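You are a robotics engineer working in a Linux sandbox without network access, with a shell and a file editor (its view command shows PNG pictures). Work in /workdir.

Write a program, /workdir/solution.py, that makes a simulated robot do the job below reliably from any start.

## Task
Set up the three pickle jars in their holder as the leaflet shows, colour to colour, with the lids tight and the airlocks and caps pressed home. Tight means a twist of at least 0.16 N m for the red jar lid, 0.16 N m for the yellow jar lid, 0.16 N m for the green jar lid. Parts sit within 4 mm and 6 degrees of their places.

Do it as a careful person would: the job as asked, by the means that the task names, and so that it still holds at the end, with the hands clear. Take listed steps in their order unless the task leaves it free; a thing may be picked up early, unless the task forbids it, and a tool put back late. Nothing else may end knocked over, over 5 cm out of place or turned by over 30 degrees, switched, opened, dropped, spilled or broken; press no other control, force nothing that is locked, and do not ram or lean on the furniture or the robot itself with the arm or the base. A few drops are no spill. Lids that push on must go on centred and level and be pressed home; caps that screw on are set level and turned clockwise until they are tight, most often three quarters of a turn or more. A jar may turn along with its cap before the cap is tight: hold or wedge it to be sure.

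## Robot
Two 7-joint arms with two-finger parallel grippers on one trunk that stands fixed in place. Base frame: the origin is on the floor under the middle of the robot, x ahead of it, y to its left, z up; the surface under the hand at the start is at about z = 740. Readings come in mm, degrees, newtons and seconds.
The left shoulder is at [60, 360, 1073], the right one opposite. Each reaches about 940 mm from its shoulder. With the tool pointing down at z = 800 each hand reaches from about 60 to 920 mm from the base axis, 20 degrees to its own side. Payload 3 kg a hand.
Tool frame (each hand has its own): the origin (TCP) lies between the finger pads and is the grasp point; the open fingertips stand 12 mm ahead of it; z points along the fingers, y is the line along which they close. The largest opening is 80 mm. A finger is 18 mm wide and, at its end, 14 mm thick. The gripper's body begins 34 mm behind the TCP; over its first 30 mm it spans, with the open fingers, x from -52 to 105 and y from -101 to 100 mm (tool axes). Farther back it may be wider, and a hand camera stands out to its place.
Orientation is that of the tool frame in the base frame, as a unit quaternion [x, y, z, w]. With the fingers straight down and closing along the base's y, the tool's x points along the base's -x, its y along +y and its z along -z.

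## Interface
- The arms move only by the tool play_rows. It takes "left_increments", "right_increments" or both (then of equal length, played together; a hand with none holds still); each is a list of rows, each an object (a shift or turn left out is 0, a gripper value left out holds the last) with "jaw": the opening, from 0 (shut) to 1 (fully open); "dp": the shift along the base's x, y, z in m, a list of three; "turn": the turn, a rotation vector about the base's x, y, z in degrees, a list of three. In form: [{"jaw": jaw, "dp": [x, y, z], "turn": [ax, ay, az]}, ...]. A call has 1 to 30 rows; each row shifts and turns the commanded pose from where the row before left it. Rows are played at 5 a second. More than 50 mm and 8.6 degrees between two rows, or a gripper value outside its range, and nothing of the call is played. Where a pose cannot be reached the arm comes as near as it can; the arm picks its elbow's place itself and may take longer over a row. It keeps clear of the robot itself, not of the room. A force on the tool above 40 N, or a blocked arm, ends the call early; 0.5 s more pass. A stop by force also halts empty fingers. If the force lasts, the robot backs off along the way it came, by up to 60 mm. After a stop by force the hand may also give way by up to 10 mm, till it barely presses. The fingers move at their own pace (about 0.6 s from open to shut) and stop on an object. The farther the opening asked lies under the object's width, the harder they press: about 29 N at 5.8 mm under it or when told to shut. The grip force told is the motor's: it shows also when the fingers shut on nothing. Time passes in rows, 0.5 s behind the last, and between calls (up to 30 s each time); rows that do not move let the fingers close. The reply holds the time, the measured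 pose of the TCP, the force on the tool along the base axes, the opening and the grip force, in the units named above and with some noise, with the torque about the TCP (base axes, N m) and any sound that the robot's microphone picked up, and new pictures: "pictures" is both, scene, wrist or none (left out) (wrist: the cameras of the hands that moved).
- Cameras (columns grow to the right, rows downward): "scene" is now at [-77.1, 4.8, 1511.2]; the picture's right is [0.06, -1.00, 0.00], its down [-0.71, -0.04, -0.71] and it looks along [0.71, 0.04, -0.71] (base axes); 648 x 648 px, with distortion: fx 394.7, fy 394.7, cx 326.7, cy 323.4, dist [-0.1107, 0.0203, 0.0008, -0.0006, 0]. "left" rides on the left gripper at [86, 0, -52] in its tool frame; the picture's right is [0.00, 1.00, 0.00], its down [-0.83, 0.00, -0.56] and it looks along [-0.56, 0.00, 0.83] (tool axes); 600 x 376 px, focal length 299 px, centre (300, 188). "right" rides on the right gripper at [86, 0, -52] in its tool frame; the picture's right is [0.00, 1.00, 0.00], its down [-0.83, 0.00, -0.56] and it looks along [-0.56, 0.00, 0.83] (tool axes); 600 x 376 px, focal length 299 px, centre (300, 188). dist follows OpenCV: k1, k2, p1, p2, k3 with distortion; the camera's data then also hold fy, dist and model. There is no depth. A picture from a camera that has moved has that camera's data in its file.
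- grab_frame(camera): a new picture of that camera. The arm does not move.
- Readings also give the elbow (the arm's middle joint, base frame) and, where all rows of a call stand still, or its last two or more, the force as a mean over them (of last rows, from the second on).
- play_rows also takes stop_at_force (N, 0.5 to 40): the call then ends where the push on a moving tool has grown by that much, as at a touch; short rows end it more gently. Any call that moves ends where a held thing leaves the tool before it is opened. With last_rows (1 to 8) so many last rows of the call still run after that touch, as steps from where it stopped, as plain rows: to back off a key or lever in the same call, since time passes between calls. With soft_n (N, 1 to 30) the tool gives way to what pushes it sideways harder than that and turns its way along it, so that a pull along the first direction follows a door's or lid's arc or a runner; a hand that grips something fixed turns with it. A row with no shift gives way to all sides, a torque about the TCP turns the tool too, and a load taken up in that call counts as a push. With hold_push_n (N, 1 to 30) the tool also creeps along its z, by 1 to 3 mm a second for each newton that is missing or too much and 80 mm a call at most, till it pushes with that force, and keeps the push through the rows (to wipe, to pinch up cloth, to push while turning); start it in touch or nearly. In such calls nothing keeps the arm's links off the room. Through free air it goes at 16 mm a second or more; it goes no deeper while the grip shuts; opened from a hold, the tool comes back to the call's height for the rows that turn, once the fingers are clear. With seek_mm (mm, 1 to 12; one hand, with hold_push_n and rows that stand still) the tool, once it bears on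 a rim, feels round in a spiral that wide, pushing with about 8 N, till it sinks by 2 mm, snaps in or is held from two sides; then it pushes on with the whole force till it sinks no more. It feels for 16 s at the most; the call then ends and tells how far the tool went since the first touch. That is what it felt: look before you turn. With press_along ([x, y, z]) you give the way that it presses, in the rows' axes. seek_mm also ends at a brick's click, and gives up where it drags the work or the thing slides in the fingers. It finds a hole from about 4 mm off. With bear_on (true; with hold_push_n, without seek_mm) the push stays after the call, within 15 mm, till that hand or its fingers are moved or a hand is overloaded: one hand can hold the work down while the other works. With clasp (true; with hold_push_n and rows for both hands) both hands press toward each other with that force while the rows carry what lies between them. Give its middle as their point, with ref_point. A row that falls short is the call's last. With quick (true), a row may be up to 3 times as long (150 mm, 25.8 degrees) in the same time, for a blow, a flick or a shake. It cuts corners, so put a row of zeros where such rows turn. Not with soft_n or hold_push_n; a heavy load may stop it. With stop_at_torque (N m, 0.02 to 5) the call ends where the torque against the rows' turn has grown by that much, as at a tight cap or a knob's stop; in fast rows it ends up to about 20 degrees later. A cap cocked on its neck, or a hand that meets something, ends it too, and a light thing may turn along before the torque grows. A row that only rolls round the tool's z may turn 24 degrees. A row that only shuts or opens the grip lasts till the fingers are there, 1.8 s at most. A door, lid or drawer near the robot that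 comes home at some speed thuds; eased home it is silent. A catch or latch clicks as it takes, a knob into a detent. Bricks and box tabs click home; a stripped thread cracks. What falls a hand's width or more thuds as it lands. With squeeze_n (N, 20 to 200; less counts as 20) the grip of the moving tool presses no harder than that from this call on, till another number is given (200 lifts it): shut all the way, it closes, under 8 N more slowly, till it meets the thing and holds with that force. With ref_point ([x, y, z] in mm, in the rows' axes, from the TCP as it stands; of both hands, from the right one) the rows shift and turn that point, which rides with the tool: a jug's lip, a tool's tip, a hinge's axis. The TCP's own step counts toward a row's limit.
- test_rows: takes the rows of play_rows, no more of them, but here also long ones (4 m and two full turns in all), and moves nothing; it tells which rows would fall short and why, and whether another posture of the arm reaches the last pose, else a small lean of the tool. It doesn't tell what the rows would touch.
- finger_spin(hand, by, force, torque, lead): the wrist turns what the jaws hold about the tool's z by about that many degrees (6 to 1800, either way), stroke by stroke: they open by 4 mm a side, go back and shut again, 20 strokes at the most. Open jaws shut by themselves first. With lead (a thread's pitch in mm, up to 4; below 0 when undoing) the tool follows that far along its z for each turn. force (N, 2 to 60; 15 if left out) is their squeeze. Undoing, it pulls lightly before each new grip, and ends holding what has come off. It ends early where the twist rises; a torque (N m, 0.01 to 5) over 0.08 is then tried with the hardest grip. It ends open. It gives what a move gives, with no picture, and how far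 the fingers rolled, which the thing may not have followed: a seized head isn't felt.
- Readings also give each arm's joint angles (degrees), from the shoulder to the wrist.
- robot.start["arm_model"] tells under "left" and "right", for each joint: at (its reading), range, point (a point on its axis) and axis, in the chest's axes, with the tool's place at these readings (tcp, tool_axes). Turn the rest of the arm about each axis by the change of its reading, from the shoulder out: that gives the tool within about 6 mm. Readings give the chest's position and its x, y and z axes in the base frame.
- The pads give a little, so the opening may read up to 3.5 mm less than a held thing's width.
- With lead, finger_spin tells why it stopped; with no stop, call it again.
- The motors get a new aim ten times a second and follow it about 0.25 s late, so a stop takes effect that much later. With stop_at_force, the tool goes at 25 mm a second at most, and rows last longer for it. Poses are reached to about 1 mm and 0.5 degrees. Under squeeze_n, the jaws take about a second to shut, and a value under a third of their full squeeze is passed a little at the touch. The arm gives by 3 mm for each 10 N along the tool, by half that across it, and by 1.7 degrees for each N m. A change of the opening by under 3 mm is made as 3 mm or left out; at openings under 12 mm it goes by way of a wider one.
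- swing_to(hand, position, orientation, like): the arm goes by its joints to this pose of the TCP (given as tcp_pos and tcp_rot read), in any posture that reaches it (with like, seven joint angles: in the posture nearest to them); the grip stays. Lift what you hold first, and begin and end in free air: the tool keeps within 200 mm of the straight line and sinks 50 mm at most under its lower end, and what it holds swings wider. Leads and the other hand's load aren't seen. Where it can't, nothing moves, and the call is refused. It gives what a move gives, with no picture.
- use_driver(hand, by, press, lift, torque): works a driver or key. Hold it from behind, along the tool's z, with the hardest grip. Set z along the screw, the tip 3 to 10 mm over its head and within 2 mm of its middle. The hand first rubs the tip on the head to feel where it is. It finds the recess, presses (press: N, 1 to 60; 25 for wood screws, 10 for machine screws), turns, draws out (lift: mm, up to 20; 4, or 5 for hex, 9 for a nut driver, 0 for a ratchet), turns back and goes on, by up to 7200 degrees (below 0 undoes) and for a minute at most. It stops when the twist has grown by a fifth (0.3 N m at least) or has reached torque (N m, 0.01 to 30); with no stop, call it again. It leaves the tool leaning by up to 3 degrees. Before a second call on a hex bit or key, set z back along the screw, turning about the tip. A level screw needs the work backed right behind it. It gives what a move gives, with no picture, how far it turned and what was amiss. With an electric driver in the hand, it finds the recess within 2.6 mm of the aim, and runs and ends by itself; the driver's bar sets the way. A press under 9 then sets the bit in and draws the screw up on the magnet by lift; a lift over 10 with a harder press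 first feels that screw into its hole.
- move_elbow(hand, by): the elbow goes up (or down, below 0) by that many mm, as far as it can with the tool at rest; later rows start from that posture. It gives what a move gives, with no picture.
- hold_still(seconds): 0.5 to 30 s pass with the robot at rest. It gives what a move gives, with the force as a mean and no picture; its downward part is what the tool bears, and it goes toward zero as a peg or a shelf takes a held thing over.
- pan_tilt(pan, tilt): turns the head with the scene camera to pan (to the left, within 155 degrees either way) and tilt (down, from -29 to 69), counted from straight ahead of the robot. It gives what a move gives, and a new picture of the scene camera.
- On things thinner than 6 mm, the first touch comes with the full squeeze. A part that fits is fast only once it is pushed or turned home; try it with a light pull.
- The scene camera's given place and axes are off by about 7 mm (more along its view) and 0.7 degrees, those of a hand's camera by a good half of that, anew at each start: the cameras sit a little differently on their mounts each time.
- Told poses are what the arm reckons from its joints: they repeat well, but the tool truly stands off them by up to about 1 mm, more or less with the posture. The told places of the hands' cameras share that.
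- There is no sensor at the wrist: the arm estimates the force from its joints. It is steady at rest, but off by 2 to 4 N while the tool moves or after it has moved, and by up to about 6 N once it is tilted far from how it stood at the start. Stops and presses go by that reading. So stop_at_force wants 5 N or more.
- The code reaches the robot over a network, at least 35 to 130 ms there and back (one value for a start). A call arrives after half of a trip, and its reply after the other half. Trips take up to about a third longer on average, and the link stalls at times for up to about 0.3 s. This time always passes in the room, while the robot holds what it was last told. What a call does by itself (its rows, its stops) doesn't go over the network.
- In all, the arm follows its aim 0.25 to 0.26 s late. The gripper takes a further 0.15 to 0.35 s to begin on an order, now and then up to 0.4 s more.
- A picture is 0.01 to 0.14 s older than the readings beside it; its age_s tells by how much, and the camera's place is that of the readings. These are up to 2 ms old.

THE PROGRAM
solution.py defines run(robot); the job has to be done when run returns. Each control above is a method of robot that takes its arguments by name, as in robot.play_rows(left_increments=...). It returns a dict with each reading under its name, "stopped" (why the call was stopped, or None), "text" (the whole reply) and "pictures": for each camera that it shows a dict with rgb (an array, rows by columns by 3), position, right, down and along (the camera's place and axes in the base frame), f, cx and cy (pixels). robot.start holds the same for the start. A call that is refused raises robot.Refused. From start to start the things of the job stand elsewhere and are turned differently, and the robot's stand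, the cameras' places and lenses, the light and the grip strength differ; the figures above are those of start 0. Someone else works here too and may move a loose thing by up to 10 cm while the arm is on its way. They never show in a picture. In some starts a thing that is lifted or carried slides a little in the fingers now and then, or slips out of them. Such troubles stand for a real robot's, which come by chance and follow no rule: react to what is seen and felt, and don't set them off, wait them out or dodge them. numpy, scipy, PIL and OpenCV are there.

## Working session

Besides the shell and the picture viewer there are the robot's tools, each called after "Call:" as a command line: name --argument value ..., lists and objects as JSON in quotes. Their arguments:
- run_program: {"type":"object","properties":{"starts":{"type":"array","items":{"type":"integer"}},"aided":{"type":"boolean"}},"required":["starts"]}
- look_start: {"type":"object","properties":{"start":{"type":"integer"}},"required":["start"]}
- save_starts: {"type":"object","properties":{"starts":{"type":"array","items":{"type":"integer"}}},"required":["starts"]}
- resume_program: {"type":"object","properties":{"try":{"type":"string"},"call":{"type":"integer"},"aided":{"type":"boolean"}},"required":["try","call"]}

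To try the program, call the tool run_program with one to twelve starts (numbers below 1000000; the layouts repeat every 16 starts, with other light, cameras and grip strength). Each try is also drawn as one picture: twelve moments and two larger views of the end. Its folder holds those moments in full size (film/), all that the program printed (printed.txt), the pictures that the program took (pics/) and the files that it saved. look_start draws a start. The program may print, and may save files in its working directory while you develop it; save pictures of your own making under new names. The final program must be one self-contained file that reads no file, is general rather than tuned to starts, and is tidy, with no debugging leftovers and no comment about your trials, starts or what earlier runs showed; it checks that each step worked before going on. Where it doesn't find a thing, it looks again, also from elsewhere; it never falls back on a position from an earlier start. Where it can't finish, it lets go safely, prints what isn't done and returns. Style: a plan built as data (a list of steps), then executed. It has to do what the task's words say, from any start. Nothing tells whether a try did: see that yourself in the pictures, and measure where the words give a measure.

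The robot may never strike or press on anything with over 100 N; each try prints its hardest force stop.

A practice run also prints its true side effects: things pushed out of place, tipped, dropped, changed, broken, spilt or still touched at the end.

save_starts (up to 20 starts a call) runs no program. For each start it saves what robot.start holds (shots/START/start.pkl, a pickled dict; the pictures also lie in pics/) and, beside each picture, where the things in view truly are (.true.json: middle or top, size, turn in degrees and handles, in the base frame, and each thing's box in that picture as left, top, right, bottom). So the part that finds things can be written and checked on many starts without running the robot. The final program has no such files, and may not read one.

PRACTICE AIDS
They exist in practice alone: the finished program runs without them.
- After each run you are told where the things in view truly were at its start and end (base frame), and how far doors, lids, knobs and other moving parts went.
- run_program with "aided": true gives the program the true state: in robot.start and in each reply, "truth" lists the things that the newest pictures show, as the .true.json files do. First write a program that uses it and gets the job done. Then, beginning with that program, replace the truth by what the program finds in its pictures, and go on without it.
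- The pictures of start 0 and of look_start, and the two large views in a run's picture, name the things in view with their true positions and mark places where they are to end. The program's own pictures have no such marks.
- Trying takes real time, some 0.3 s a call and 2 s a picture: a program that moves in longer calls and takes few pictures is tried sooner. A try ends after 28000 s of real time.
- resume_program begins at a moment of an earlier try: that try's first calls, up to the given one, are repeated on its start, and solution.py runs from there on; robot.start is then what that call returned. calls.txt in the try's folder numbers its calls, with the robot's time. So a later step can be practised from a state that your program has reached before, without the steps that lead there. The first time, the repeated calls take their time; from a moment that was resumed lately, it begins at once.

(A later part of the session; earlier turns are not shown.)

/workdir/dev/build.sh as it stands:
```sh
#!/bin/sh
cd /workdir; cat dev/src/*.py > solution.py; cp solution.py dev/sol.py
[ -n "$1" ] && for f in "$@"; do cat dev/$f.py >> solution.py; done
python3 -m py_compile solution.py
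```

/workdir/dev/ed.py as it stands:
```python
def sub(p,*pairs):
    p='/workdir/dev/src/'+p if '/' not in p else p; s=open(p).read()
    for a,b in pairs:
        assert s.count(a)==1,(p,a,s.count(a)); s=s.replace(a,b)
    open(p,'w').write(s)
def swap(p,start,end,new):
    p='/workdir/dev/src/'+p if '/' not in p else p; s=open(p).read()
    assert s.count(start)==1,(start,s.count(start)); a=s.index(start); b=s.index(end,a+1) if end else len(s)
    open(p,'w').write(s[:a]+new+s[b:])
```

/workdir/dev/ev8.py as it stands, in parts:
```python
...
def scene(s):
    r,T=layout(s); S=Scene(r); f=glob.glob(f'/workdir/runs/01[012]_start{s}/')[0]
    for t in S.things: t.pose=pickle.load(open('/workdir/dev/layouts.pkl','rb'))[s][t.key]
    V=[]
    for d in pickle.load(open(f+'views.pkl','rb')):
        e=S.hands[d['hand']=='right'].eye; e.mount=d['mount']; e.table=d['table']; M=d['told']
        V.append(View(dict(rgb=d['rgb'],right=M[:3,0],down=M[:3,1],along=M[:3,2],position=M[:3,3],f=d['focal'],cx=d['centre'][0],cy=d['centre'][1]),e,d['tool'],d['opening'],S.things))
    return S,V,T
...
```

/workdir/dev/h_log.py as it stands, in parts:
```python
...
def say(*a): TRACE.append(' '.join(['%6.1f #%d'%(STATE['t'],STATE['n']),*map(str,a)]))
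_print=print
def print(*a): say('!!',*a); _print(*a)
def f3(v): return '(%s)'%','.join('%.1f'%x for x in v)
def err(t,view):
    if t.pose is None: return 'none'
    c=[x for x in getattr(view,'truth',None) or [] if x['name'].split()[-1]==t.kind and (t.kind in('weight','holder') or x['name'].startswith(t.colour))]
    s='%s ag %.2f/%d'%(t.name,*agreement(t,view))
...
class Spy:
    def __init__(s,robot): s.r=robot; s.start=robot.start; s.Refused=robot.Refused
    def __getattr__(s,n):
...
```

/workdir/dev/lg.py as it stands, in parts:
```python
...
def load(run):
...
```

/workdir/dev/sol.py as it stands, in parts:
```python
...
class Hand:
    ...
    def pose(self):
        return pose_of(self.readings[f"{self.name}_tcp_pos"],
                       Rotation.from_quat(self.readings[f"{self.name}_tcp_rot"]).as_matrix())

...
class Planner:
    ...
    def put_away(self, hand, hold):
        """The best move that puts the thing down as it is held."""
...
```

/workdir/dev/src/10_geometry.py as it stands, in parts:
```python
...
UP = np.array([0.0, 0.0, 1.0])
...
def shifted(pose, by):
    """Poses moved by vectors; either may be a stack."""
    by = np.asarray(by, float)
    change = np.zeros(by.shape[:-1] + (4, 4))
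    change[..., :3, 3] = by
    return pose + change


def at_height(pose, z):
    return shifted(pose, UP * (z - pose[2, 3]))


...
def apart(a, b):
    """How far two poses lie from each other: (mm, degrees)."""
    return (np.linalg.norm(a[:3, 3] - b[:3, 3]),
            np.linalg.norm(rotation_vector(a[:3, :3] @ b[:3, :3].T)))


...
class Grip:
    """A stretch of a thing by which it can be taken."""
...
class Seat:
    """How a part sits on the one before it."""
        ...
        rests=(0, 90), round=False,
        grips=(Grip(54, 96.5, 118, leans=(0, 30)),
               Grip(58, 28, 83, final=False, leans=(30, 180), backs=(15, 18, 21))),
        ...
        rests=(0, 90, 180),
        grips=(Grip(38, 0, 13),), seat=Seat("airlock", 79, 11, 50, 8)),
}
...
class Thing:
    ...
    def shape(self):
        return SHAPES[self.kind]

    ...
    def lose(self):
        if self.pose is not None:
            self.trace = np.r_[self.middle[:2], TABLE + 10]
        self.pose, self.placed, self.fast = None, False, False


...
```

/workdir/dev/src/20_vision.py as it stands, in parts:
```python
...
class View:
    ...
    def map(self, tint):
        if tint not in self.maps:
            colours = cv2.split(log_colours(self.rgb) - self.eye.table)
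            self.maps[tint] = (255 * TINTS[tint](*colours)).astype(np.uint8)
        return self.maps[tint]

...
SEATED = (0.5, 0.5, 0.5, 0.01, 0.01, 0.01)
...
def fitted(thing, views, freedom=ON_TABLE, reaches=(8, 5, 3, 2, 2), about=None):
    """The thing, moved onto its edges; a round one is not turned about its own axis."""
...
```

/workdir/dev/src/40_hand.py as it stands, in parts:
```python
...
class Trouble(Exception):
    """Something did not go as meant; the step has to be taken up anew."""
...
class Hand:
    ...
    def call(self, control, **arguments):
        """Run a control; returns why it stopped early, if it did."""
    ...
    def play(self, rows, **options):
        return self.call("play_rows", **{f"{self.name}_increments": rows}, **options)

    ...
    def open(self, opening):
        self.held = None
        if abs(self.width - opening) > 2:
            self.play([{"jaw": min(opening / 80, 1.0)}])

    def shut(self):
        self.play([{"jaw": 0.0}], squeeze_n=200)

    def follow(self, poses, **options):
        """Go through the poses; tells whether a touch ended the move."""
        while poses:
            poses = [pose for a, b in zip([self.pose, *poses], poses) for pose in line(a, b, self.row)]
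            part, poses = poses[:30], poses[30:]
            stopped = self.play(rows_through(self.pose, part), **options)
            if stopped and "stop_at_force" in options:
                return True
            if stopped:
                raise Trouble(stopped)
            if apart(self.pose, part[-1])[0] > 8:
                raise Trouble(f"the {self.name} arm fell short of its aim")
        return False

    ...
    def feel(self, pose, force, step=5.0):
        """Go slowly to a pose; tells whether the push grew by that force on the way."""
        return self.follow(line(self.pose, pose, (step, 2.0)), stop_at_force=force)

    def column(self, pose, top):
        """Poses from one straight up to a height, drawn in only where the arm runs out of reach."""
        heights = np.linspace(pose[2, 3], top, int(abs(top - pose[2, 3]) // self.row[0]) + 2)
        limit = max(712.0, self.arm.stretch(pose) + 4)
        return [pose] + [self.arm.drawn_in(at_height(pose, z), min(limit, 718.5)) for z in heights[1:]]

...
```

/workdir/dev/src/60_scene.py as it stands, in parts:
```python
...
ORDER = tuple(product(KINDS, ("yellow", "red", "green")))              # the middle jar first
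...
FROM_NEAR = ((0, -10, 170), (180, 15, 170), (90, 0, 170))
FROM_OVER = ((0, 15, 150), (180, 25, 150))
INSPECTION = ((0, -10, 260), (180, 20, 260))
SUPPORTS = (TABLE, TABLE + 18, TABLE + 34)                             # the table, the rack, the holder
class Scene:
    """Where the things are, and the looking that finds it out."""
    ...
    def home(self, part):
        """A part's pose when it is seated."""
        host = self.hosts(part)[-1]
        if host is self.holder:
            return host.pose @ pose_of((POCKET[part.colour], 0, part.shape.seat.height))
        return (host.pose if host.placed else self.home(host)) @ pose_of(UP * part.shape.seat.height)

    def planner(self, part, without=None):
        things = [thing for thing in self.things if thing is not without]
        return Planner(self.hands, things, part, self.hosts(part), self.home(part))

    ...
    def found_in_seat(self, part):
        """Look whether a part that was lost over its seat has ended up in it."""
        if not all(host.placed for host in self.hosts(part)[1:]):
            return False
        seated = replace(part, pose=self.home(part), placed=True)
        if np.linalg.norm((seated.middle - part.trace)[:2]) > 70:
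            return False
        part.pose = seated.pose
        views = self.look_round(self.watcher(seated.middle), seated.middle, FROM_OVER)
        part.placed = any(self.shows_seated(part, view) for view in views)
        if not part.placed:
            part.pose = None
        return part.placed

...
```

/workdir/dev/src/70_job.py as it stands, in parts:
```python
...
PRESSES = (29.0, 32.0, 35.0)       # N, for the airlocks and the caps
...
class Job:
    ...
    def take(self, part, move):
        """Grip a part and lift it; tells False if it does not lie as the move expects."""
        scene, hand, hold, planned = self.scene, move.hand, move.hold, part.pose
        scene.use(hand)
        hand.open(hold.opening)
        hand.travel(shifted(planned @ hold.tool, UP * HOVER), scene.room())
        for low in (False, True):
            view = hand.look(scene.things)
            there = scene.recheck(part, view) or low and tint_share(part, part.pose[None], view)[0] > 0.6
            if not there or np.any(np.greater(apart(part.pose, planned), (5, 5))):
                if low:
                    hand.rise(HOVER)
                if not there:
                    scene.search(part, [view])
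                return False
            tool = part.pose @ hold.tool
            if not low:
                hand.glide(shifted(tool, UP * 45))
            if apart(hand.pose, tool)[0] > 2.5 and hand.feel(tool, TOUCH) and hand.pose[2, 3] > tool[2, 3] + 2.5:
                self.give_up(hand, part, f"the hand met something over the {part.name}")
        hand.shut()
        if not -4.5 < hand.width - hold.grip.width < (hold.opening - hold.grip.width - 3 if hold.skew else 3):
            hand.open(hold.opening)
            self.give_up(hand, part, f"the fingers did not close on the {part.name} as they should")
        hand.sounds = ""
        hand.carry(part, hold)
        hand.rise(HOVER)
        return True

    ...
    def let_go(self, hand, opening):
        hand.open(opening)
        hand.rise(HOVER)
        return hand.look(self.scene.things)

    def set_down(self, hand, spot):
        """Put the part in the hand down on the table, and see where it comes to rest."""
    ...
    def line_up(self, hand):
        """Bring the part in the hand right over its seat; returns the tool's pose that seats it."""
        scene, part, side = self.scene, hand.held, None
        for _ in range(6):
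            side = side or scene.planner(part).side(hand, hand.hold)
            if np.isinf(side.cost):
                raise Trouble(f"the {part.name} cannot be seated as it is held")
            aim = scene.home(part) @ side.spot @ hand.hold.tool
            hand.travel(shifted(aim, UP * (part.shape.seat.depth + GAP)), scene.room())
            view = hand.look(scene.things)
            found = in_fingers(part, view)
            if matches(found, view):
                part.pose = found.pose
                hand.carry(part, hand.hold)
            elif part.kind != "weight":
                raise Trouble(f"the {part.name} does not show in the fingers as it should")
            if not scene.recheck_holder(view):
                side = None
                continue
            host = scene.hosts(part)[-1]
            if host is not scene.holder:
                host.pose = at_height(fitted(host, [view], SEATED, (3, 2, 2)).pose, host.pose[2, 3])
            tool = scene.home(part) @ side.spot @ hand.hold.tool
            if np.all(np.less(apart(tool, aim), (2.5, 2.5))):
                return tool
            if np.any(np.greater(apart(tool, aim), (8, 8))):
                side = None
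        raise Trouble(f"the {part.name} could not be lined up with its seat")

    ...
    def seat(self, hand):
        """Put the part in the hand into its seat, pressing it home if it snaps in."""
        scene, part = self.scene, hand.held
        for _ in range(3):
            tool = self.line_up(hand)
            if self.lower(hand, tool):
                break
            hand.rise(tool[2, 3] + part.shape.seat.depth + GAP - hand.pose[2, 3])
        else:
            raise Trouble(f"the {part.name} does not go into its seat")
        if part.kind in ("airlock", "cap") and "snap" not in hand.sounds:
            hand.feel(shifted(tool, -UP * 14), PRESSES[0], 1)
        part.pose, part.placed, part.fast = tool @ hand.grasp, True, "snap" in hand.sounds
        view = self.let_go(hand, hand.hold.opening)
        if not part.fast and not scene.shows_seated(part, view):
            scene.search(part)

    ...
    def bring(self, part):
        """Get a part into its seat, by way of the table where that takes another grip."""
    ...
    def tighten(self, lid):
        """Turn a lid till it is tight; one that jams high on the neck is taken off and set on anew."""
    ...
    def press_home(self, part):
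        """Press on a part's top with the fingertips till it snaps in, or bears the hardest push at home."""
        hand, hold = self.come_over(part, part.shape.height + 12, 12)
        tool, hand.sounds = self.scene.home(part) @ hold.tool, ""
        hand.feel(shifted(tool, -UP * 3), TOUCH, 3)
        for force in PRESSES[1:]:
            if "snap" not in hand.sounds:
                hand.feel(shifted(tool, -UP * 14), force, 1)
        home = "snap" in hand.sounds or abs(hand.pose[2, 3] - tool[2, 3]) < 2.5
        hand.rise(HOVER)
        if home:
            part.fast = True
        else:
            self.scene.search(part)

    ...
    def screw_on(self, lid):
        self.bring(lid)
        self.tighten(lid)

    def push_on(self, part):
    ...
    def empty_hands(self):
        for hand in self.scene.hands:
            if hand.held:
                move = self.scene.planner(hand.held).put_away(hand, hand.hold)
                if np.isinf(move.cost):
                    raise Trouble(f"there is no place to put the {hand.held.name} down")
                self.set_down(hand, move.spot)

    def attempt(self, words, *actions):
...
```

Call:
run_program --starts '[0,7]' --aided true

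```text
start 0: the program ran to its end; ended at 1839 s after 1281 calls; force stops 0; side effects: none; picture: runs/016_start0/film.png
truly, at the start (base frame, mm): oak jar holder middle [564.0, -9.0, 757.0], turned -170.0 degrees; red label jar middle [814.0, 361.0, 799.0], turned 54.0 degrees; glass weight middle [557.0, 517.0, 753.0], turned 91.0 degrees; yellow label jar middle [742.0, 121.0, 799.0], turned 92.0 degrees; glass weight middle [714.0, 252.0, 753.0], turned -163.0 degrees; green label jar middle [696.0, 344.0, 799.0], turned -75.0 degrees; glass weight middle [549.0, 225.0, 753.0], turned 53.0 degrees; red jar lid middle [694.0, -164.0, 750.0], turned 144.0 degrees; red airlock middle [561.0, -368.0, 756.0], turned -78.0 degrees; red airlock cap middle [443.0, -212.0, 746.0], turned -82.0 degrees; yellow jar lid middle [542.0, -145.0, 750.0], turned 28.0 degrees; yellow airlock middle [899.0, -361.0, 756.0], turned -48.0 degrees; yellow airlock cap middle [805.0, -38.0, 746.0], turned 82.0 degrees; green jar lid middle [601.0, -298.0, 750.0], turned 46.0 degrees; green airlock middle [716.0, -424.0, 756.0], turned 118.0 degrees; green airlock cap middle [777.0, 37.0, 746.0], turned 180.0 degrees
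truly, at the end (base frame, mm): oak jar holder middle [564.0, -9.0, 757.0], turned -170.0 degrees; red label jar middle [657.0, 7.0, 808.0], turned 12.0 degrees; glass weight middle [471.0, -26.0, 846.0], turned 33.0 degrees; yellow label jar middle [306.0, 140.0, 769.0], turned 180.0 degrees; glass weight middle [657.0, 8.0, 846.0], turned 173.0 degrees; green label jar middle [470.0, -26.0, 808.0], turned -78.0 degrees; glass weight middle [345.0, 140.0, 768.0], turned 90.0 degrees; red jar lid middle [657.0, 7.0, 865.0], turned 66.0 degrees; red airlock middle [561.0, -368.0, 756.0], turned -78.0 degrees; red airlock cap middle [443.0, -212.0, 746.0], turned -82.0 degrees; yellow jar lid middle [363.0, 140.0, 769.0], turned -84.0 degrees; yellow airlock middle [406.0, 140.0, 770.0], turned 93.0 degrees; yellow airlock cap middle [622.0, 181.0, 746.0], turned 77.0 degrees; green jar lid middle [470.0, -26.0, 865.0], turned -3.0 degrees; green airlock middle [716.0, -424.0, 756.0], turned 118.0 degrees; green airlock cap middle [500.0, 161.0, 746.0], turned 174.0 degrees
press the yellow airlock into its lid: the left arm fell short of its aim
press the yellow airlock into its lid: the left arm fell short of its aim
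press the yellow airlock into its lid: the yellow airlock is nowhere to be seen
press the yellow airlock into its lid: the yellow airlock is nowhere to be seen
press the yellow airlock into its lid: the yellow airlock is nowhere to be seen
press the yellow airlock into its lid: the yellow airlock is nowhere to be seen
press the yellow airlock into its lid: the yellow airlock is nowhere to be seen
press the yellow airlock into its lid: the yellow airlock is nowhere to be seen
Not done: press the yellow airlock into its lid; press the red airlock into its lid; press the green airlock into its lid; press the yellow cap onto its airlock; press the red cap onto its airlock; press the green cap onto its airlock; look the jars over
cpu 302 views 257 calls 1281 t 1839.4

start 7: the program ran to its end; ended at 713 s after 470 calls; force stops 8, the hardest at 80 N; side effects: pickle lock yellow is still touched; picture: runs/016_start7/film.png
truly, at the start (base frame, mm): oak jar holder middle [643.0, 45.0, 757.0], turned -95.0 degrees; red label jar middle [821.0, 303.0, 799.0], turned 38.0 degrees; glass weight middle [513.0, 12.0, 753.0], turned -25.0 degrees; yellow label jar middle [512.0, 232.0, 799.0], turned 20.0 degrees; glass weight middle [430.0, 287.0, 753.0], turned 177.0 degrees; green label jar middle [650.0, 339.0, 799.0], turned -92.0 degrees; glass weight middle [633.0, 257.0, 753.0], turned 58.0 degrees; red jar lid middle [574.0, -372.0, 750.0], turned -86.0 degrees; red airlock middle [622.0, -469.0, 756.0], turned 59.0 degrees; red airlock cap middle [400.0, 12.0, 746.0], turned -163.0 degrees; yellow jar lid middle [578.0, -189.0, 750.0], turned -100.0 degrees; yellow airlock middle [464.0, -206.0, 756.0], turned -116.0 degrees; yellow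 airlock cap middle [450.0, -313.0, 746.0], turned -90.0 degrees; green jar lid middle [623.0, -283.0, 750.0], turned -108.0 degrees; green airlock middle [753.0, 54.0, 756.0], turned -92.0 degrees; green airlock cap middle [825.0, -337.0, 746.0], turned 74.0 degrees
truly, at the end (base frame, mm): oak jar holder middle [643.0, 45.0, 757.0], turned -95.0 degrees; red label jar middle [651.0, 140.0, 808.0], turned -4.0 degrees; glass weight middle [651.0, 139.0, 846.0], turned 3.0 degrees; yellow label jar middle [352.0, 499.0, 990.0], turned 132.0 degrees; glass weight middle [634.0, -50.0, 846.0], turned 144.0 degrees; green label jar middle [634.0, -50.0, 808.0], turned -95.0 degrees; glass weight middle [354.0, 499.0, 1028.0], turned 134.0 degrees; red jar lid middle [651.0, 140.0, 865.0], turned -135.0 degrees; red airlock middle [622.0, -469.0, 756.0], turned 59.0 degrees; red airlock cap middle [400.0, 12.0, 746.0], turned -163.0 degrees; yellow jar lid middle [352.0, 500.0, 1047.0], turned -32.0 degrees; yellow airlock middle [351.0, 500.0, 1089.0], turned 176.0 degrees; yellow airlock cap middle [450.0, -313.0, 746.0], turned -90.0 degrees; green jar lid middle [634.0, -50.0, 865.0], turned -173.0 degrees; green airlock middle [395.0, -169.0, 756.0], turned -135.0 degrees; green airlock cap middle [825.0, -337.0, 746.0], turned 74.0 degrees
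stand the yellow jar in its pocket: the yellow jar does not show in the fingers as it should
press the yellow airlock into its lid: the left arm fell short of its aim
press the yellow airlock into its lid: the left arm fell short of its aim
press the yellow airlock into its lid: stopped in row 5 (left hand): the force on the tool passed its limit at 80 N (the readings are from after the stop); the commanded pose is now the measured one
press the yellow airlock into its lid: stopped in row 3 (left hand): the force on the tool passed its limit at 63 N (the readings are from after the stop); the commanded pose is now the measured one
press the yellow airlock into its lid: stopped in row 2 (left hand): the force on the tool passed its limit at 46 N (the readings are from after the stop); the commanded pose is now the measured one
press the yellow airlock into its lid: stopped in row 2 (left hand): the force on the tool passed its limit at 60 N (the readings are from after the stop); the commanded pose is now the measured one
press the yellow airlock into its lid: stopped in row 2 (left hand): the force on the tool passed its limit at 45 N (the readings are from after the stop); the commanded pose is now the measured one
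press the yellow airlock into its lid: stopped in row 2 (left hand): the force on the tool passed its limit at 64 N (the readings are from after the stop); the commanded pose is now the measured one
let go: stopped in row 2 (left hand): the force on the tool passed its limit at 40 N (the readings are from after the stop); the commanded pose is now the measured one
Not done: press the yellow airlock into its lid; press the red airlock into its lid; press the green airlock into its lid; press the yellow cap onto its airlock; press the red cap onto its airlock; press the green cap onto its airlock; look the jars over
cpu 85 views 83 calls 470 t 713.0
```

```bash
cd /workdir; grep -n "STEP press the yellow airlock" runs/016_start0/trace.txt | head -2; awk '/STEP press the yellow airlock/{f=1} f' runs/016_start0/trace.txt | cut -c1-190 | head -36; echo ----; awk '/STEP press the yellow airlock/{f=1} f' runs/016_start7/trace.txt | cut -c1-190 | head -30; echo; head -32 runs/016_start7/trace.txt | cut -c1-190
```

```text
141: 580.9 #351 STEP press the yellow airlock into its lid
160: 659.3 #391 STEP press the yellow airlock into its lid
 580.9 #351 STEP press the yellow airlock into its lid
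 580.9 #351   take yellow airlock (897.2,-361.0,756.0) right slant 110 skew -5 cost 12.9 to (515.0,260.0,756.0) lean 90
 599.7 #356    recheck True yellow airlock ag 0.86/146 err (-1.6,-0.3,0.0) lean 90.0/90
 603.2 #358     feel 8.0 free (-0.3,0.4,-0.1) z 758.7
 603.2 #359    recheck True yellow airlock ag 0.77/128 err (-1.7,0.1,0.0) lean 90.0/90
 605.0 #360     shut 31.1 28.8
 619.0 #366     feel 8.0 touch (0.8,0.4,5.8) z 758.2
 621.4 #369    recheck True yellow airlock ag 0.66/145 err (-2.8,-0.5,0.0) lean 90.0/90
 621.4 #369   take yellow airlock (558.2,259.5,756.0) left slant 60 skew 0 cost 5.9 
 637.1 #378    recheck True yellow airlock ag 0.96/174 err (-0.7,1.8,0.0) lean 90.0/90
 640.4 #380     feel 8.0 free (-0.0,0.4,0.2) z 756.2
 640.4 #381    recheck True yellow airlock ag 0.82/249 err (-0.9,1.8,0.0) lean 90.0/90
 642.8 #382     shut 31.5 28.9
 652.6 #388    grasp yellow airlock ag 0.96/208 err (1.1,-0.4,-0.1) lean 1.2/0 change (-0.1,1.5,0.3) (0.2,-1.2,-0.3)
 652.6 #388    holder True holder ag 0.00/0 err (0.1,1.0,-0.0) lean 0.0/0
 652.6 #388    lined yellow lid ag 0.29/154 err (0.5,0.1,-0.5) lean 0.0/0 off (-0.6,0.0) z 927.4
 655.5 #390     feel 8.0 touch (0.3,-1.0,4.0) z 928.4
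 659.3 #391     ['heard: snap']
 659.3 #391 !! press the yellow airlock into its lid: the left arm fell short of its aim
 659.3 #391 STEP press the yellow airlock into its lid
 659.3 #391    VAULT left
 662.5 #392 !! press the yellow airlock into its lid: the left arm fell short of its aim
 662.5 #392 STEP press the yellow airlock into its lid
 673.9 #396     feel 8.0 touch (0.5,0.8,17.4) z 767.5
 676.0 #399    recheck False yellow airlock ag 0.14/168 err (-6.0,0.0,-14.0) lean 90.0/90
 676.0 #399    SEARCH yellow airlock
 843.7 #535 !! press the yellow airlock into its lid: the yellow airlock is nowhere to be seen
 843.7 #535 STEP press the yellow airlock into its lid
 843.7 #535    SEARCH yellow airlock
 966.3 #632    VAULT right
1049.3 #691 !! press the yellow airlock into its lid: the yellow airlock is nowhere to be seen
1049.3 #691 STEP press the yellow airlock into its lid
1049.3 #691    SEARCH yellow airlock
1235.3 #832 !! press the yellow airlock into its lid: the yellow airlock is nowhere to be seen
1235.3 #832 STEP press the yellow airlock into its lid
1235.3 #832    SEARCH yellow airlock
----
 615.7 #402 STEP press the yellow airlock into its lid
 615.7 #402   take yellow airlock (464.2,-205.1,756.0) right slant 95 skew 0 cost 11.2 to (551.8,-188.2,756.0) lean 90
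 630.5 #407    recheck True yellow airlock ag 0.96/112 err (0.2,1.0,-0.0) lean 90.0/90
 633.9 #409     feel 8.0 free (1.2,-0.3,0.4) z 756.4
 633.9 #410    recheck True yellow airlock ag 0.67/75 err (0.1,1.7,-0.0) lean 90.0/90
 635.7 #411     shut 31.0 30.2
 641.4 #416     feel 8.0 touch (0.5,-0.2,5.9) z 756.3
 643.5 #419    recheck True yellow airlock ag 0.93/112 err (0.6,1.2,0.0) lean 90.0/90
 643.5 #419   take yellow airlock (520.6,-220.8,756.0) left slant 60 skew 0 cost 6.1 
 657.9 #428    recheck True yellow airlock ag 0.94/173 err (0.9,0.0,0.0) lean 90.0/90
 661.3 #430     feel 8.0 free (0.2,-0.5,-0.2) z 755.8
 661.3 #431    recheck True yellow airlock ag 0.71/257 err (0.9,0.1,0.0) lean 90.0/90
 663.1 #432     shut 31.8 29.6
 670.6 #438    grasp yellow airlock ag 0.89/206 err (-0.5,-1.2,-0.2) lean 1.4/0 change (-0.6,0.9,0.8) (-0.0,-1.3,0.1)
 670.6 #438    holder True holder ag 0.00/0 err (-2.0,-0.7,-0.0) lean 0.0/0
 670.6 #438    lined yellow lid ag 0.80/148 err (-1.3,-1.2,-0.5) lean 0.0/0 off (-1.1,-0.4) z 927.6
 673.3 #440     feel 8.0 free (-0.2,-0.3,3.0) z 927.6
 676.8 #441     ['heard: snap']
 676.8 #441 !! press the yellow airlock into its lid: the left arm fell short of its aim
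 676.8 #441 STEP press the yellow airlock into its lid
 678.8 #443 !! press the yellow airlock into its lid: the left arm fell short of its aim
 678.8 #443 STEP press the yellow airlock into its lid
 689.7 #448     STOP play_rows stopped in row 5 (left hand): the force on the tool passed its limit at 80 N (the readings are from after the stop); the commanded pose is now the mea
 689.7 #448 !! press the yellow airlock into its lid: stopped in row 5 (left hand): the force on the tool passed its limit at 80 N (the readings are from after the stop); the commanded pose 
 689.7 #448 STEP press the yellow airlock into its lid
 692.4 #451     STOP play_rows stopped in row 3 (left hand): the force on the tool passed its limit at 63 N (the readings are from after the stop); the commanded pose is now the mea
 692.4 #451 !! press the yellow airlock into its lid: stopped in row 3 (left hand): the force on the tool passed its limit at 63 N (the readings are from after the stop); the commanded pose 
 692.4 #451 STEP press the yellow airlock into its lid
 695.1 #454     STOP play_rows stopped in row 2 (left hand): the force on the tool passed its limit at 46 N (the readings are from after the stop); the commanded pose is now the mea
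 695.1 #454 !! press the yellow airlock into its lid: stopped in row 2 (left hand): the force on the tool passed its limit at 46 N (the readings are from after the stop); the commanded pose 

   0.0 #0 STEP find the things
 104.7 #97 STEP fetch forward what the jars would hem in
 104.7 #97   take green airlock (753.1,55.1,756.0) left slant 90 skew 65 cost 12.4 to (425.0,-140.0,756.0) lean 90
 138.2 #101    recheck True green airlock ag 0.93/153 err (0.0,0.8,0.0) lean 90.0/90
 141.6 #103     feel 8.0 free (-0.8,0.1,-0.7) z 755.3
 141.6 #104    recheck True green airlock ag 0.53/161 err (-0.5,1.0,0.0) lean 90.0/90
 143.6 #105     shut 33.6 30.0
 152.3 #110     feel 8.0 touch (0.2,-0.0,4.8) z 755.1
 154.8 #113    recheck False green airlock ag 0.01/149 err (-15.0,29.0,0.0) lean 90.0/90
 154.8 #113    SEARCH green airlock
 193.1 #139    found green airlock (395.5,-168.3,756.0) lean 90 
 193.1 #139 STEP stand the yellow jar in its pocket
 193.1 #139   take yellow jar (512.1,232.5,799.0) left slant 5 skew 0 cost 0.3 
 206.1 #148    recheck True yellow jar ag 1.00/89 err (-0.1,0.2,0.0) lean 0.0/0
 209.3 #150     feel 8.0 free (-0.1,0.1,-0.2) z 850.5
 209.3 #151    recheck True yellow jar ag 1.00/120 err (-0.4,0.2,0.0) lean 0.0/0
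 210.6 #152     STOP play_rows stopped in row 1 (left hand): the force on the tool passed its limit at 40 N (the readings are from after the stop); the commanded pose is now the mea
 210.6 #152     shut 52.0 30.4
 215.3 #157    grasp yellow jar ag 0.00/120 err (131.3,-186.6,45.3) lean 0.1/0 change (-0.0,0.0,-0.0) (-0.0,-0.0,0.0)
 215.3 #157 !! stand the yellow jar in its pocket: the yellow jar does not show in the fingers as it should
 215.3 #157 STEP stand the yellow jar in its pocket
 222.1 #162     feel 8.0 free (0.2,0.3,0.0) z 844.7
 224.2 #165    recheck False yellow jar ag 0.00/92 err (-51.0,-92.0,0.0) lean 0.0/0
 224.2 #165    SEARCH yellow jar
 243.8 #180    found yellow jar (511.6,232.1,799.0) lean 0 
 243.8 #180   take yellow jar (511.6,232.1,799.0) right slant 5 skew 0 cost 0.3 
 256.4 #189    recheck True yellow jar ag 1.00/88 err (0.4,0.9,0.0) lean 0.0/0
 259.8 #191     feel 8.0 free (0.3,-0.5,-1.3) z 849.4
 259.8 #192    recheck True yellow jar ag 0.99/120 err (0.2,0.7,0.0) lean 0.0/0
 261.5 #193     shut 52.2 30.3
 266.1 #198    grasp yellow jar ag 0.98/120 err (0.2,1.4,1.0) lean 0.2/0 change (0.4,0.3,-1.1) (-0.0,-0.2,0.0)
 266.1 #198    holder True holder ag 0.85/440 err (-0.6,0.7,-0.0) lean 0.0/0
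```

```bash
cd /workdir && cat > /tmp/e.py <<'E'
import sys; sys.path.insert(0,'/workdir/dev')
from ed import *
sub('10_geometry.py',("Grip(54, 96.5, 118,","Grip(54, 99, 118,"))
sub('40_hand.py',
("""        self.play([{"jaw": 0.0}], squeeze_n=200)
""","""        \"\"\"Close the fingers; tells whether nothing stopped the call.\"\"\"
        return not self.play([{"jaw": 0.0}], squeeze_n=200)
"""),
("""            if stopped and "stop_at_force" in options:
                return True
            if stopped:
                raise Trouble(stopped)
            if apart(self.pose, part[-1])[0] > 8:
                raise Trouble(f"the {self.name} arm fell short of its aim")
""","""            if stopped or apart(self.pose, part[-1])[0] > 8:
                if "stop_at_force" in options:
                    return True
                raise Trouble(stopped or f"the {self.name} arm fell short of its aim")
"""),
("""    def column(self, pose, top):""","""    def push(self, force):
        \"\"\"Push straight down with a force.\"\"\"
        self.feel(shifted(self.pose, -UP * 29), force, 1)

    def column(self, pose, top):"""))
sub('60_scene.py',("FROM_OVER = ((0, 15, 150), (180, 25, 150))","AT_A_SEAT = ((0, 5, 150), (0, -25, 190), (50, -25, 190))"),("seated.middle, FROM_OVER)","seated.middle, AT_A_SEAT)"),
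("INSPECTION = ((0, -10, 260), (180, 20, 260))","INSPECTION = ((0, -20, 260), (50, -20, 260), (-50, -20, 260))"))
sub('70_job.py',
("""        hand.shut()
        if not -4.5 < hand.width - hold.grip.width < (hold.opening - hold.grip.width - 3 if hold.skew else 3):
""","""        widest = hold.opening - 3 if hold.skew else hold.grip.width + 3
        if not (hand.shut() and hold.grip.width - 4.5 < hand.width < widest):
"""),
("hand.feel(shifted(tool, -UP * 14), PRESSES[0], 1)","hand.push(PRESSES[0])"),
("hand.feel(shifted(tool, -UP * 14), force, 1)","hand.push(force)"),
("""        self.bring(lid)
        self.tighten(lid)""","""        self.bring(lid)
        if not lid.fast:
            self.tighten(lid)"""),
("""        for hand in self.scene.hands:
            if hand.held:
                move = self.scene.planner(hand.held).put_away(hand, hand.hold)
                if np.isinf(move.cost):
                    raise Trouble(f"there is no place to put the {hand.held.name} down")
                self.set_down(hand, move.spot)
""","""        \"\"\"Put down what the hands hold; what is already in its seat is left there.\"\"\"
        for hand in self.scene.hands:
            part = hand.held
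            if part is None:
                continue
            off = (part.pose - self.scene.home(part))[:3, 3]
            if np.linalg.norm(off[:2]) < 6 and off[2] < part.shape.seat.proud + 1:
                part.lose()
                self.let_go(hand, hand.hold.opening)
                continue
            move = self.scene.planner(part).put_away(hand, hand.hold)
            if np.isinf(move.cost):
                raise Trouble(f"there is no place to put the {part.name} down")
            self.set_down(hand, move.spot)
"""))
sub('/workdir/dev/h_log.py',
("def print(*a): say('!!',*a); _print(*a)","""def print(*a):
    say('!!',*a); _print(str(a[0])[:160] if len(a)==1 and 'Traceback' not in str(a[0]) else ' '.join(map(str,a)))
    if 'nowhere' in str(a[0]) or 'passed its limit' in str(a[0]):
        STATE['bad']=STATE.get('bad',0)+1
        if STATE['bad']>=2: STATE['most']=0"""),
("s.start=robot.start; s.Refused","s.start={**STATE.get('start',{}),**robot.start}; s.Refused"))
E
python3 /tmp/e.py; cat > dev/mkresume.py <<'E'
# python3 dev/mkresume.py RUN START N  -> dev/h_resume.py that takes up the state of the view at call N (resume at N-1)
import sys,pickle,glob
run,start,n=sys.argv[1],int(sys.argv[2]),int(sys.argv[3])
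D=pickle.load(open(glob.glob(f'/workdir/runs/{run}*/log.pkl')[0],'rb')); d=[d for d in D['views'] if d['n']==n][0]
S=pickle.load(open(f'/workdir/shots/{start}/start.pkl','rb')); S.pop('pictures',None)
pickle.dump((D['eyes'],d['things'],S),open('/workdir/dev/resume.pkl','wb'))
open('/workdir/dev/h_resume.py','w').write('''
import base64
_eyes,_things,STATE['start']=pickle.loads(base64.b64decode(%r))
STATE['n']=%d
def _survey(S):
    for h in S.hands: h.eye.mount,h.eye.table=_eyes[h.name]
    for t in S.things:
        t.pose,t.placed=_things[t.key]; t.fast=t.placed
    for k in ORDER:
        if S.parts[k].placed: S.parts[k].pose=S.home(S.parts[k])
Scene.survey=_survey
'''%(__import__('base64').b64encode(pickle.dumps((D['eyes'],d['things'],S))),n-1))
E
ls shots | tr '\n' ' '; grep -n -E "^(349|350|351)-" runs/016_start0/calls.txt; python3 dev/mkresume.py 016_start0 0 351; dev/build.sh h_log h_resume
```

```text
0 1 10 1003 1009 11 12 13 14 15 16 19 2 20 25 3 35 4 41 5 6 7 8 9 
```

Call:
resume_program --try "016_start0" --call 350 --aided true

```text
start 0: the program ran to its end; ended at 900 s after 200 calls; force stops 0; side effects: none; picture: runs/017_start0/film.png
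truly, at the start (base frame, mm): oak jar holder middle [564.0, -9.0, 757.0], turned -170.0 degrees; red label jar middle [814.0, 361.0, 799.0], turned 54.0 degrees; glass weight middle [557.0, 517.0, 753.0], turned 91.0 degrees; yellow label jar middle [742.0, 121.0, 799.0], turned 92.0 degrees; glass weight middle [714.0, 252.0, 753.0], turned -163.0 degrees; green label jar middle [696.0, 344.0, 799.0], turned -75.0 degrees; glass weight middle [549.0, 225.0, 753.0], turned 53.0 degrees; red jar lid middle [694.0, -164.0, 750.0], turned 144.0 degrees; red airlock middle [561.0, -368.0, 756.0], turned -78.0 degrees; red airlock cap middle [443.0, -212.0, 746.0], turned -82.0 degrees; yellow jar lid middle [542.0, -145.0, 750.0], turned 28.0 degrees; yellow airlock middle [899.0, -361.0, 756.0], turned -48.0 degrees; yellow airlock cap middle [805.0, -38.0, 746.0], turned 82.0 degrees; green jar lid middle [601.0, -298.0, 750.0], turned 46.0 degrees; green airlock middle [716.0, -424.0, 756.0], turned 118.0 degrees; green airlock cap middle [777.0, 37.0, 746.0], turned 180.0 degrees
truly, at the end (base frame, mm): oak jar holder middle [564.0, -9.0, 757.0], turned -170.0 degrees; red label jar middle [657.0, 7.0, 808.0], turned 12.0 degrees; yellow label jar middle [563.0, -9.0, 808.0], turned 100.0 degrees; glass weight middle [657.0, 8.0, 846.0], turned 173.0 degrees; green label jar middle [470.0, -26.0, 808.0], turned -79.0 degrees; glass weight middle [563.0, -9.0, 846.0], turned 39.0 degrees; red jar lid middle [657.0, 7.0, 865.0], turned 66.0 degrees; red airlock middle [657.0, 7.0, 908.0], turned 35.0 degrees; red airlock cap middle [657.0, 7.0, 950.0], turned -59.0 degrees; yellow jar lid middle [563.0, -9.0, 865.0], turned -82.0 degrees; yellow airlock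 middle [563.0, -9.0, 908.0], turned 91.0 degrees; yellow airlock cap middle [563.0, -9.0, 950.0], turned 60.0 degrees; green jar lid middle [470.0, -26.0, 865.0], turned -3.0 degrees; green airlock middle [470.0, -26.0, 908.0], turned -81.0 degrees; green airlock cap middle [470.0, -26.0, 950.0], turned 159.0 degrees
All three jars are set up.
cpu 53 views 34 calls 550 t 900.0
```

```bash
cd /workdir; awk '/STEP press the yellow airlock/{f=1} f' runs/017_start0/trace.txt | cut -c1-170 | grep -v -E "recheck True|holder True" | head -90
```

```text
   0.0 #350 STEP press the yellow airlock into its lid
   0.0 #350   take yellow airlock (897.2,-361.0,756.0) right slant 110 skew -5 cost 12.8 to (515.0,260.0,756.0) lean 90
 619.7 #357     feel 8.0 free (-1.0,-0.9,-0.9) z 757.9
 621.1 #359     shut 30.9 29.2
 635.0 #365     feel 8.0 touch (0.4,-0.5,5.9) z 757.8
 637.1 #368   take yellow airlock (558.5,260.0,756.0) left slant 60 skew 0 cost 5.9 
 656.3 #379     feel 8.0 free (0.0,0.0,-0.2) z 755.8
 658.5 #381     shut 31.5 29.3
 668.4 #387    grasp yellow airlock ag 0.94/208 err (1.3,-0.4,0.2) lean 1.4/0 change (-0.2,1.5,0.4) (-0.3,-1.2,0.5)
 668.4 #387    lined yellow lid ag 0.39/155 err (0.7,0.0,-0.5) lean 0.0/0 off (0.6,-0.0) z 927.9
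 671.5 #389     feel 8.0 touch (0.2,-0.9,3.5) z 928.4
 675.4 #390     ['heard: snap']
 675.4 #390     feel 29.0 touch (-0.1,0.3,27.7) z 927.1
 677.5 #393    seated yellow airlock ag 0.00/113 err (0.7,0.0,-0.0) lean 0.0/0 fast True
 677.5 #393 STEP press the red airlock into its lid
 677.5 #393   take red airlock (561.1,-368.0,756.0) right slant 90 skew 0 cost 8.5 to (605.0,-300.0,756.0) lean 90
 696.5 #404     feel 8.0 free (0.4,0.4,-0.2) z 755.8
 698.2 #406     shut 30.8 29.2
 704.1 #411     feel 8.0 touch (0.3,-0.4,5.8) z 755.6
 706.4 #414   take red airlock (560.1,-298.3,756.0) left slant 60 skew 0 cost 5.5 
 725.0 #424     feel 8.0 free (-0.2,-0.8,0.2) z 756.2
 726.8 #426     shut 31.3 28.7
 738.4 #432    grasp red airlock ag 1.00/208 err (0.2,-0.1,-0.6) lean 0.4/0 change (-0.2,0.7,-0.1) (-0.1,-0.2,0.1)
 738.4 #432    lined red lid ag 0.29/154 err (0.9,-0.4,-0.5) lean 0.0/0 off (-1.1,-1.4) z 926.3
 741.5 #434     feel 8.0 touch (-0.1,0.5,3.6) z 926.9
 744.9 #435     ['heard: snap']
 744.9 #435     feel 29.0 touch (0.0,0.0,27.7) z 925.6
 747.1 #438    seated red airlock ag 0.01/121 err (0.9,-0.4,-0.0) lean 0.0/0 fast True
 747.1 #438 STEP press the green airlock into its lid
 747.1 #438   take green airlock (715.4,-424.7,756.0) right slant 60 skew 0 cost 5.8 
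 765.4 #448     feel 8.0 free (-0.4,-0.0,0.3) z 756.3
 767.2 #450     shut 31.5 28.9
 775.8 #456    grasp green airlock ag 1.00/215 err (-1.9,0.0,-1.4) lean 0.6/0 change (1.3,1.8,1.4) (0.2,-0.5,-0.3)
 776.8 #458    grasp green airlock ag 1.00/214 err (-1.9,-0.4,-1.7) lean 0.1/0 change (-0.3,0.0,-0.4) (0.1,0.0,-0.1)
 776.8 #458    lined green lid ag 0.23/152 err (-1.4,-1.0,-0.5) lean 0.0/0 off (0.5,0.5) z 928.4
 779.6 #460     feel 8.0 free (0.3,0.5,1.9) z 927.3
 782.6 #461     ['heard: snap']
 782.6 #461     feel 29.0 touch (0.3,-0.1,27.9) z 926.2
 784.8 #464    seated green airlock ag 0.00/94 err (-1.5,-1.0,-0.0) lean 0.0/0 fast True
 784.8 #464 STEP press the yellow cap onto its airlock
 784.8 #464   take yellow cap (620.9,180.8,746.5) left slant 0 skew 0 cost 0.1 
 802.2 #475     feel 8.0 free (-0.6,0.1,-0.1) z 753.4
 804.0 #477     shut 37.1 27.9
 810.7 #483    grasp yellow cap ag 0.70/83 err (0.2,0.6,0.3) lean 0.4/0 change (0.1,1.0,-0.7) (0.0,0.5,-0.0)
 810.7 #483    lined yellow airlock ag 0.05/87 err (0.0,0.3,-0.0) lean 0.0/0 off (0.9,1.8) z 954.8
 813.9 #485     feel 8.0 touch (0.3,-0.0,6.7) z 958.5
 818.1 #486     ['heard: snap']
 818.1 #486     feel 29.0 touch (0.6,0.0,23.6) z 953.1
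 820.3 #489    seated yellow cap ag 0.62/120 err (1.0,0.3,-1.5) lean 0.0/0 fast True
 820.3 #489 STEP press the red cap onto its airlock
 820.3 #489   take red cap (442.0,-212.0,746.5) left slant 0 skew 0 cost 0.1 
 828.3 #495     feel 8.0 free (0.9,1.3,-0.2) z 753.3
 830.0 #497     shut 37.1 28.8
 837.8 #503    grasp red cap ag 1.00/80 err (0.3,0.1,0.1) lean 0.3/0 change (-0.5,1.5,-0.5) (-0.0,-0.1,-0.0)
 837.8 #503    lined red airlock ag 0.08/88 err (0.6,1.5,0.0) lean 0.0/0 off (-0.7,1.4) z 954.9
 841.0 #505     feel 8.0 touch (0.1,-0.8,6.1) z 958.0
 846.7 #506     ['heard: snap']
 846.7 #506     feel 29.0 touch (1.1,-0.3,20.7) z 949.7
 848.6 #509    seated red cap ag 0.17/120 err (0.6,1.5,-1.5) lean 0.0/0 fast True
 848.6 #509 STEP press the green cap onto its airlock
 848.6 #509   take green cap (498.1,160.7,746.5) left slant 0 skew 0 cost 0.0 
 856.7 #515     feel 8.0 free (-0.2,0.1,-1.0) z 752.5
 858.5 #517     shut 37.2 28.8
 865.4 #523    grasp green cap ag 0.93/81 err (1.0,0.8,0.3) lean 0.1/0 change (0.1,1.4,-0.2) (-0.0,0.2,0.0)
 865.4 #523    lined green airlock ag 0.05/88 err (0.1,1.3,-0.0) lean 0.0/0 off (-1.9,-1.5) z 954.5
 868.5 #525     feel 8.0 touch (0.7,-1.1,6.0) z 957.5
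 872.5 #526     ['heard: snap']
 872.5 #526     feel 29.0 touch (0.4,0.4,24.1) z 952.6
 874.6 #529    seated green cap ag 0.22/120 err (0.1,1.3,-1.5) lean 0.0/0 fast True
 874.6 #529 STEP look the jars over
 894.9 #546    shows True red cap ag 0.98/54 err (0.6,0.5,-0.7) lean 0.0/0
 894.9 #546    shows True yellow cap ag 1.00/73 err (0.8,0.6,-1.1) lean 0.0/0
 894.9 #546    shows True green cap ag 1.00/113 err (-0.4,0.5,-1.5) lean 0.0/0
 894.9 #546 STEP let go
 894.9 #546 STEP withdraw
 894.9 #546 STEP withdraw
 900.0 #550 !! All three jars are set up.
 900.0 #550 !! cpu 53 views 34 calls 550 t 900.0
```

View /workdir/runs/017_start0/film.png

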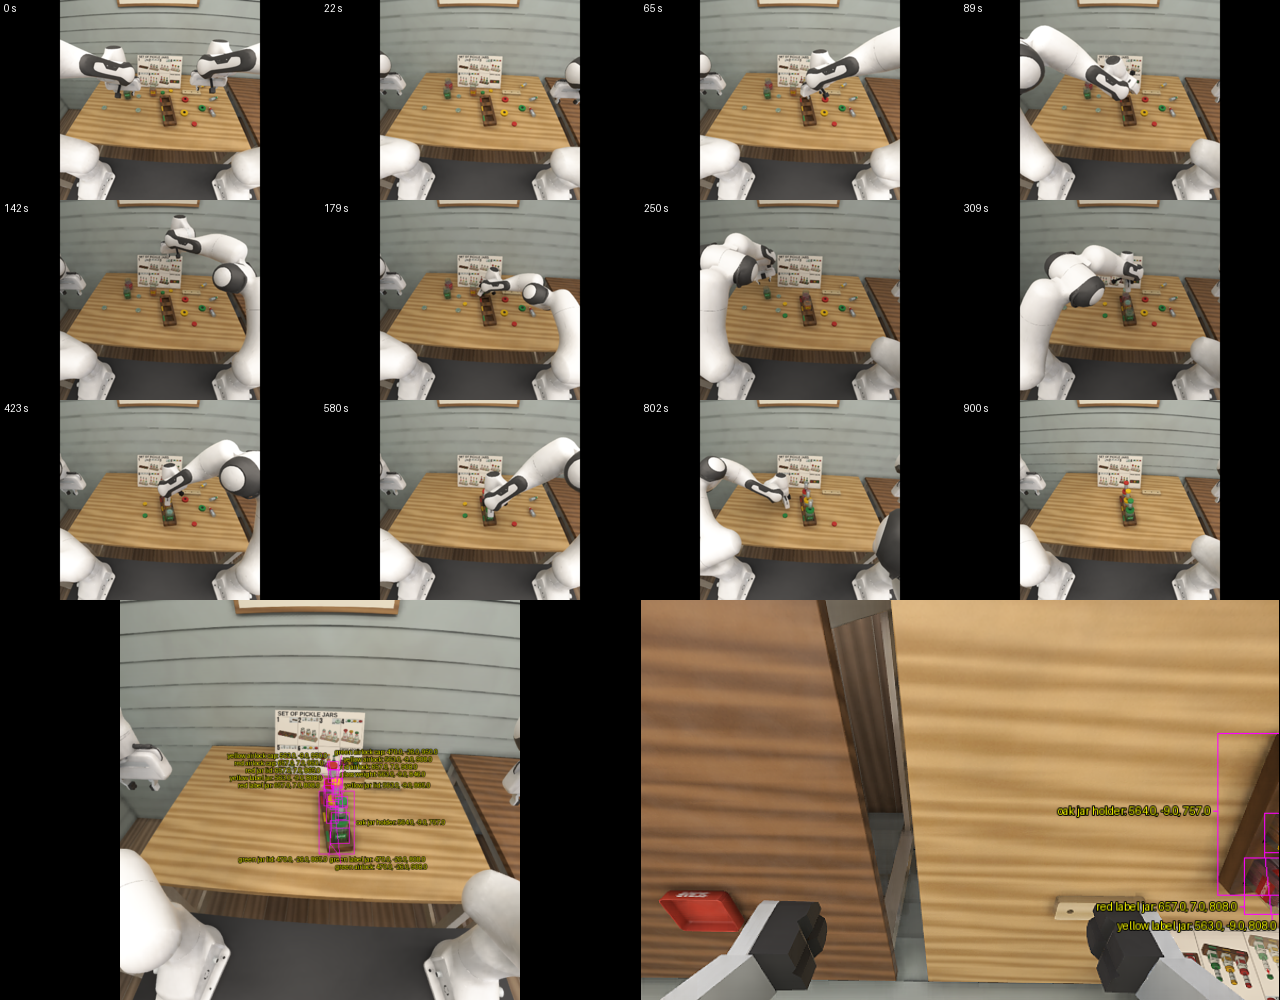

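```bash
cd /workdir && cat > /tmp/e.py <<'E'
import sys; sys.path.insert(0,'/workdir/dev')
from ed import *
sub('10_geometry.py',('Seat("airlock", 79, 11, 50, 8)','Seat("airlock", 80.3, 10, 50, 6)'))
sub('70_job.py',
("""            if host is not scene.holder:
                host.pose = at_height(fitted(host, [view], SEATED, (3, 2, 2)).pose, host.pose[2, 3])
""","""            if host.kind in ("jar", "lid"):
                host.pose = at_height(fitted(host, [view], SEATED, (3, 2, 2)).pose, host.pose[2, 3])
"""),
("""        part.pose, part.placed, part.fast = tool @ hand.grasp, True, "snap" in hand.sounds
""","""        part.pose, part.placed, part.fast = tool @ hand.grasp, True, "snap" in hand.sounds
"""))
E
python3 /tmp/e.py; dev/build.sh h_log
```

```text
(no output)
```

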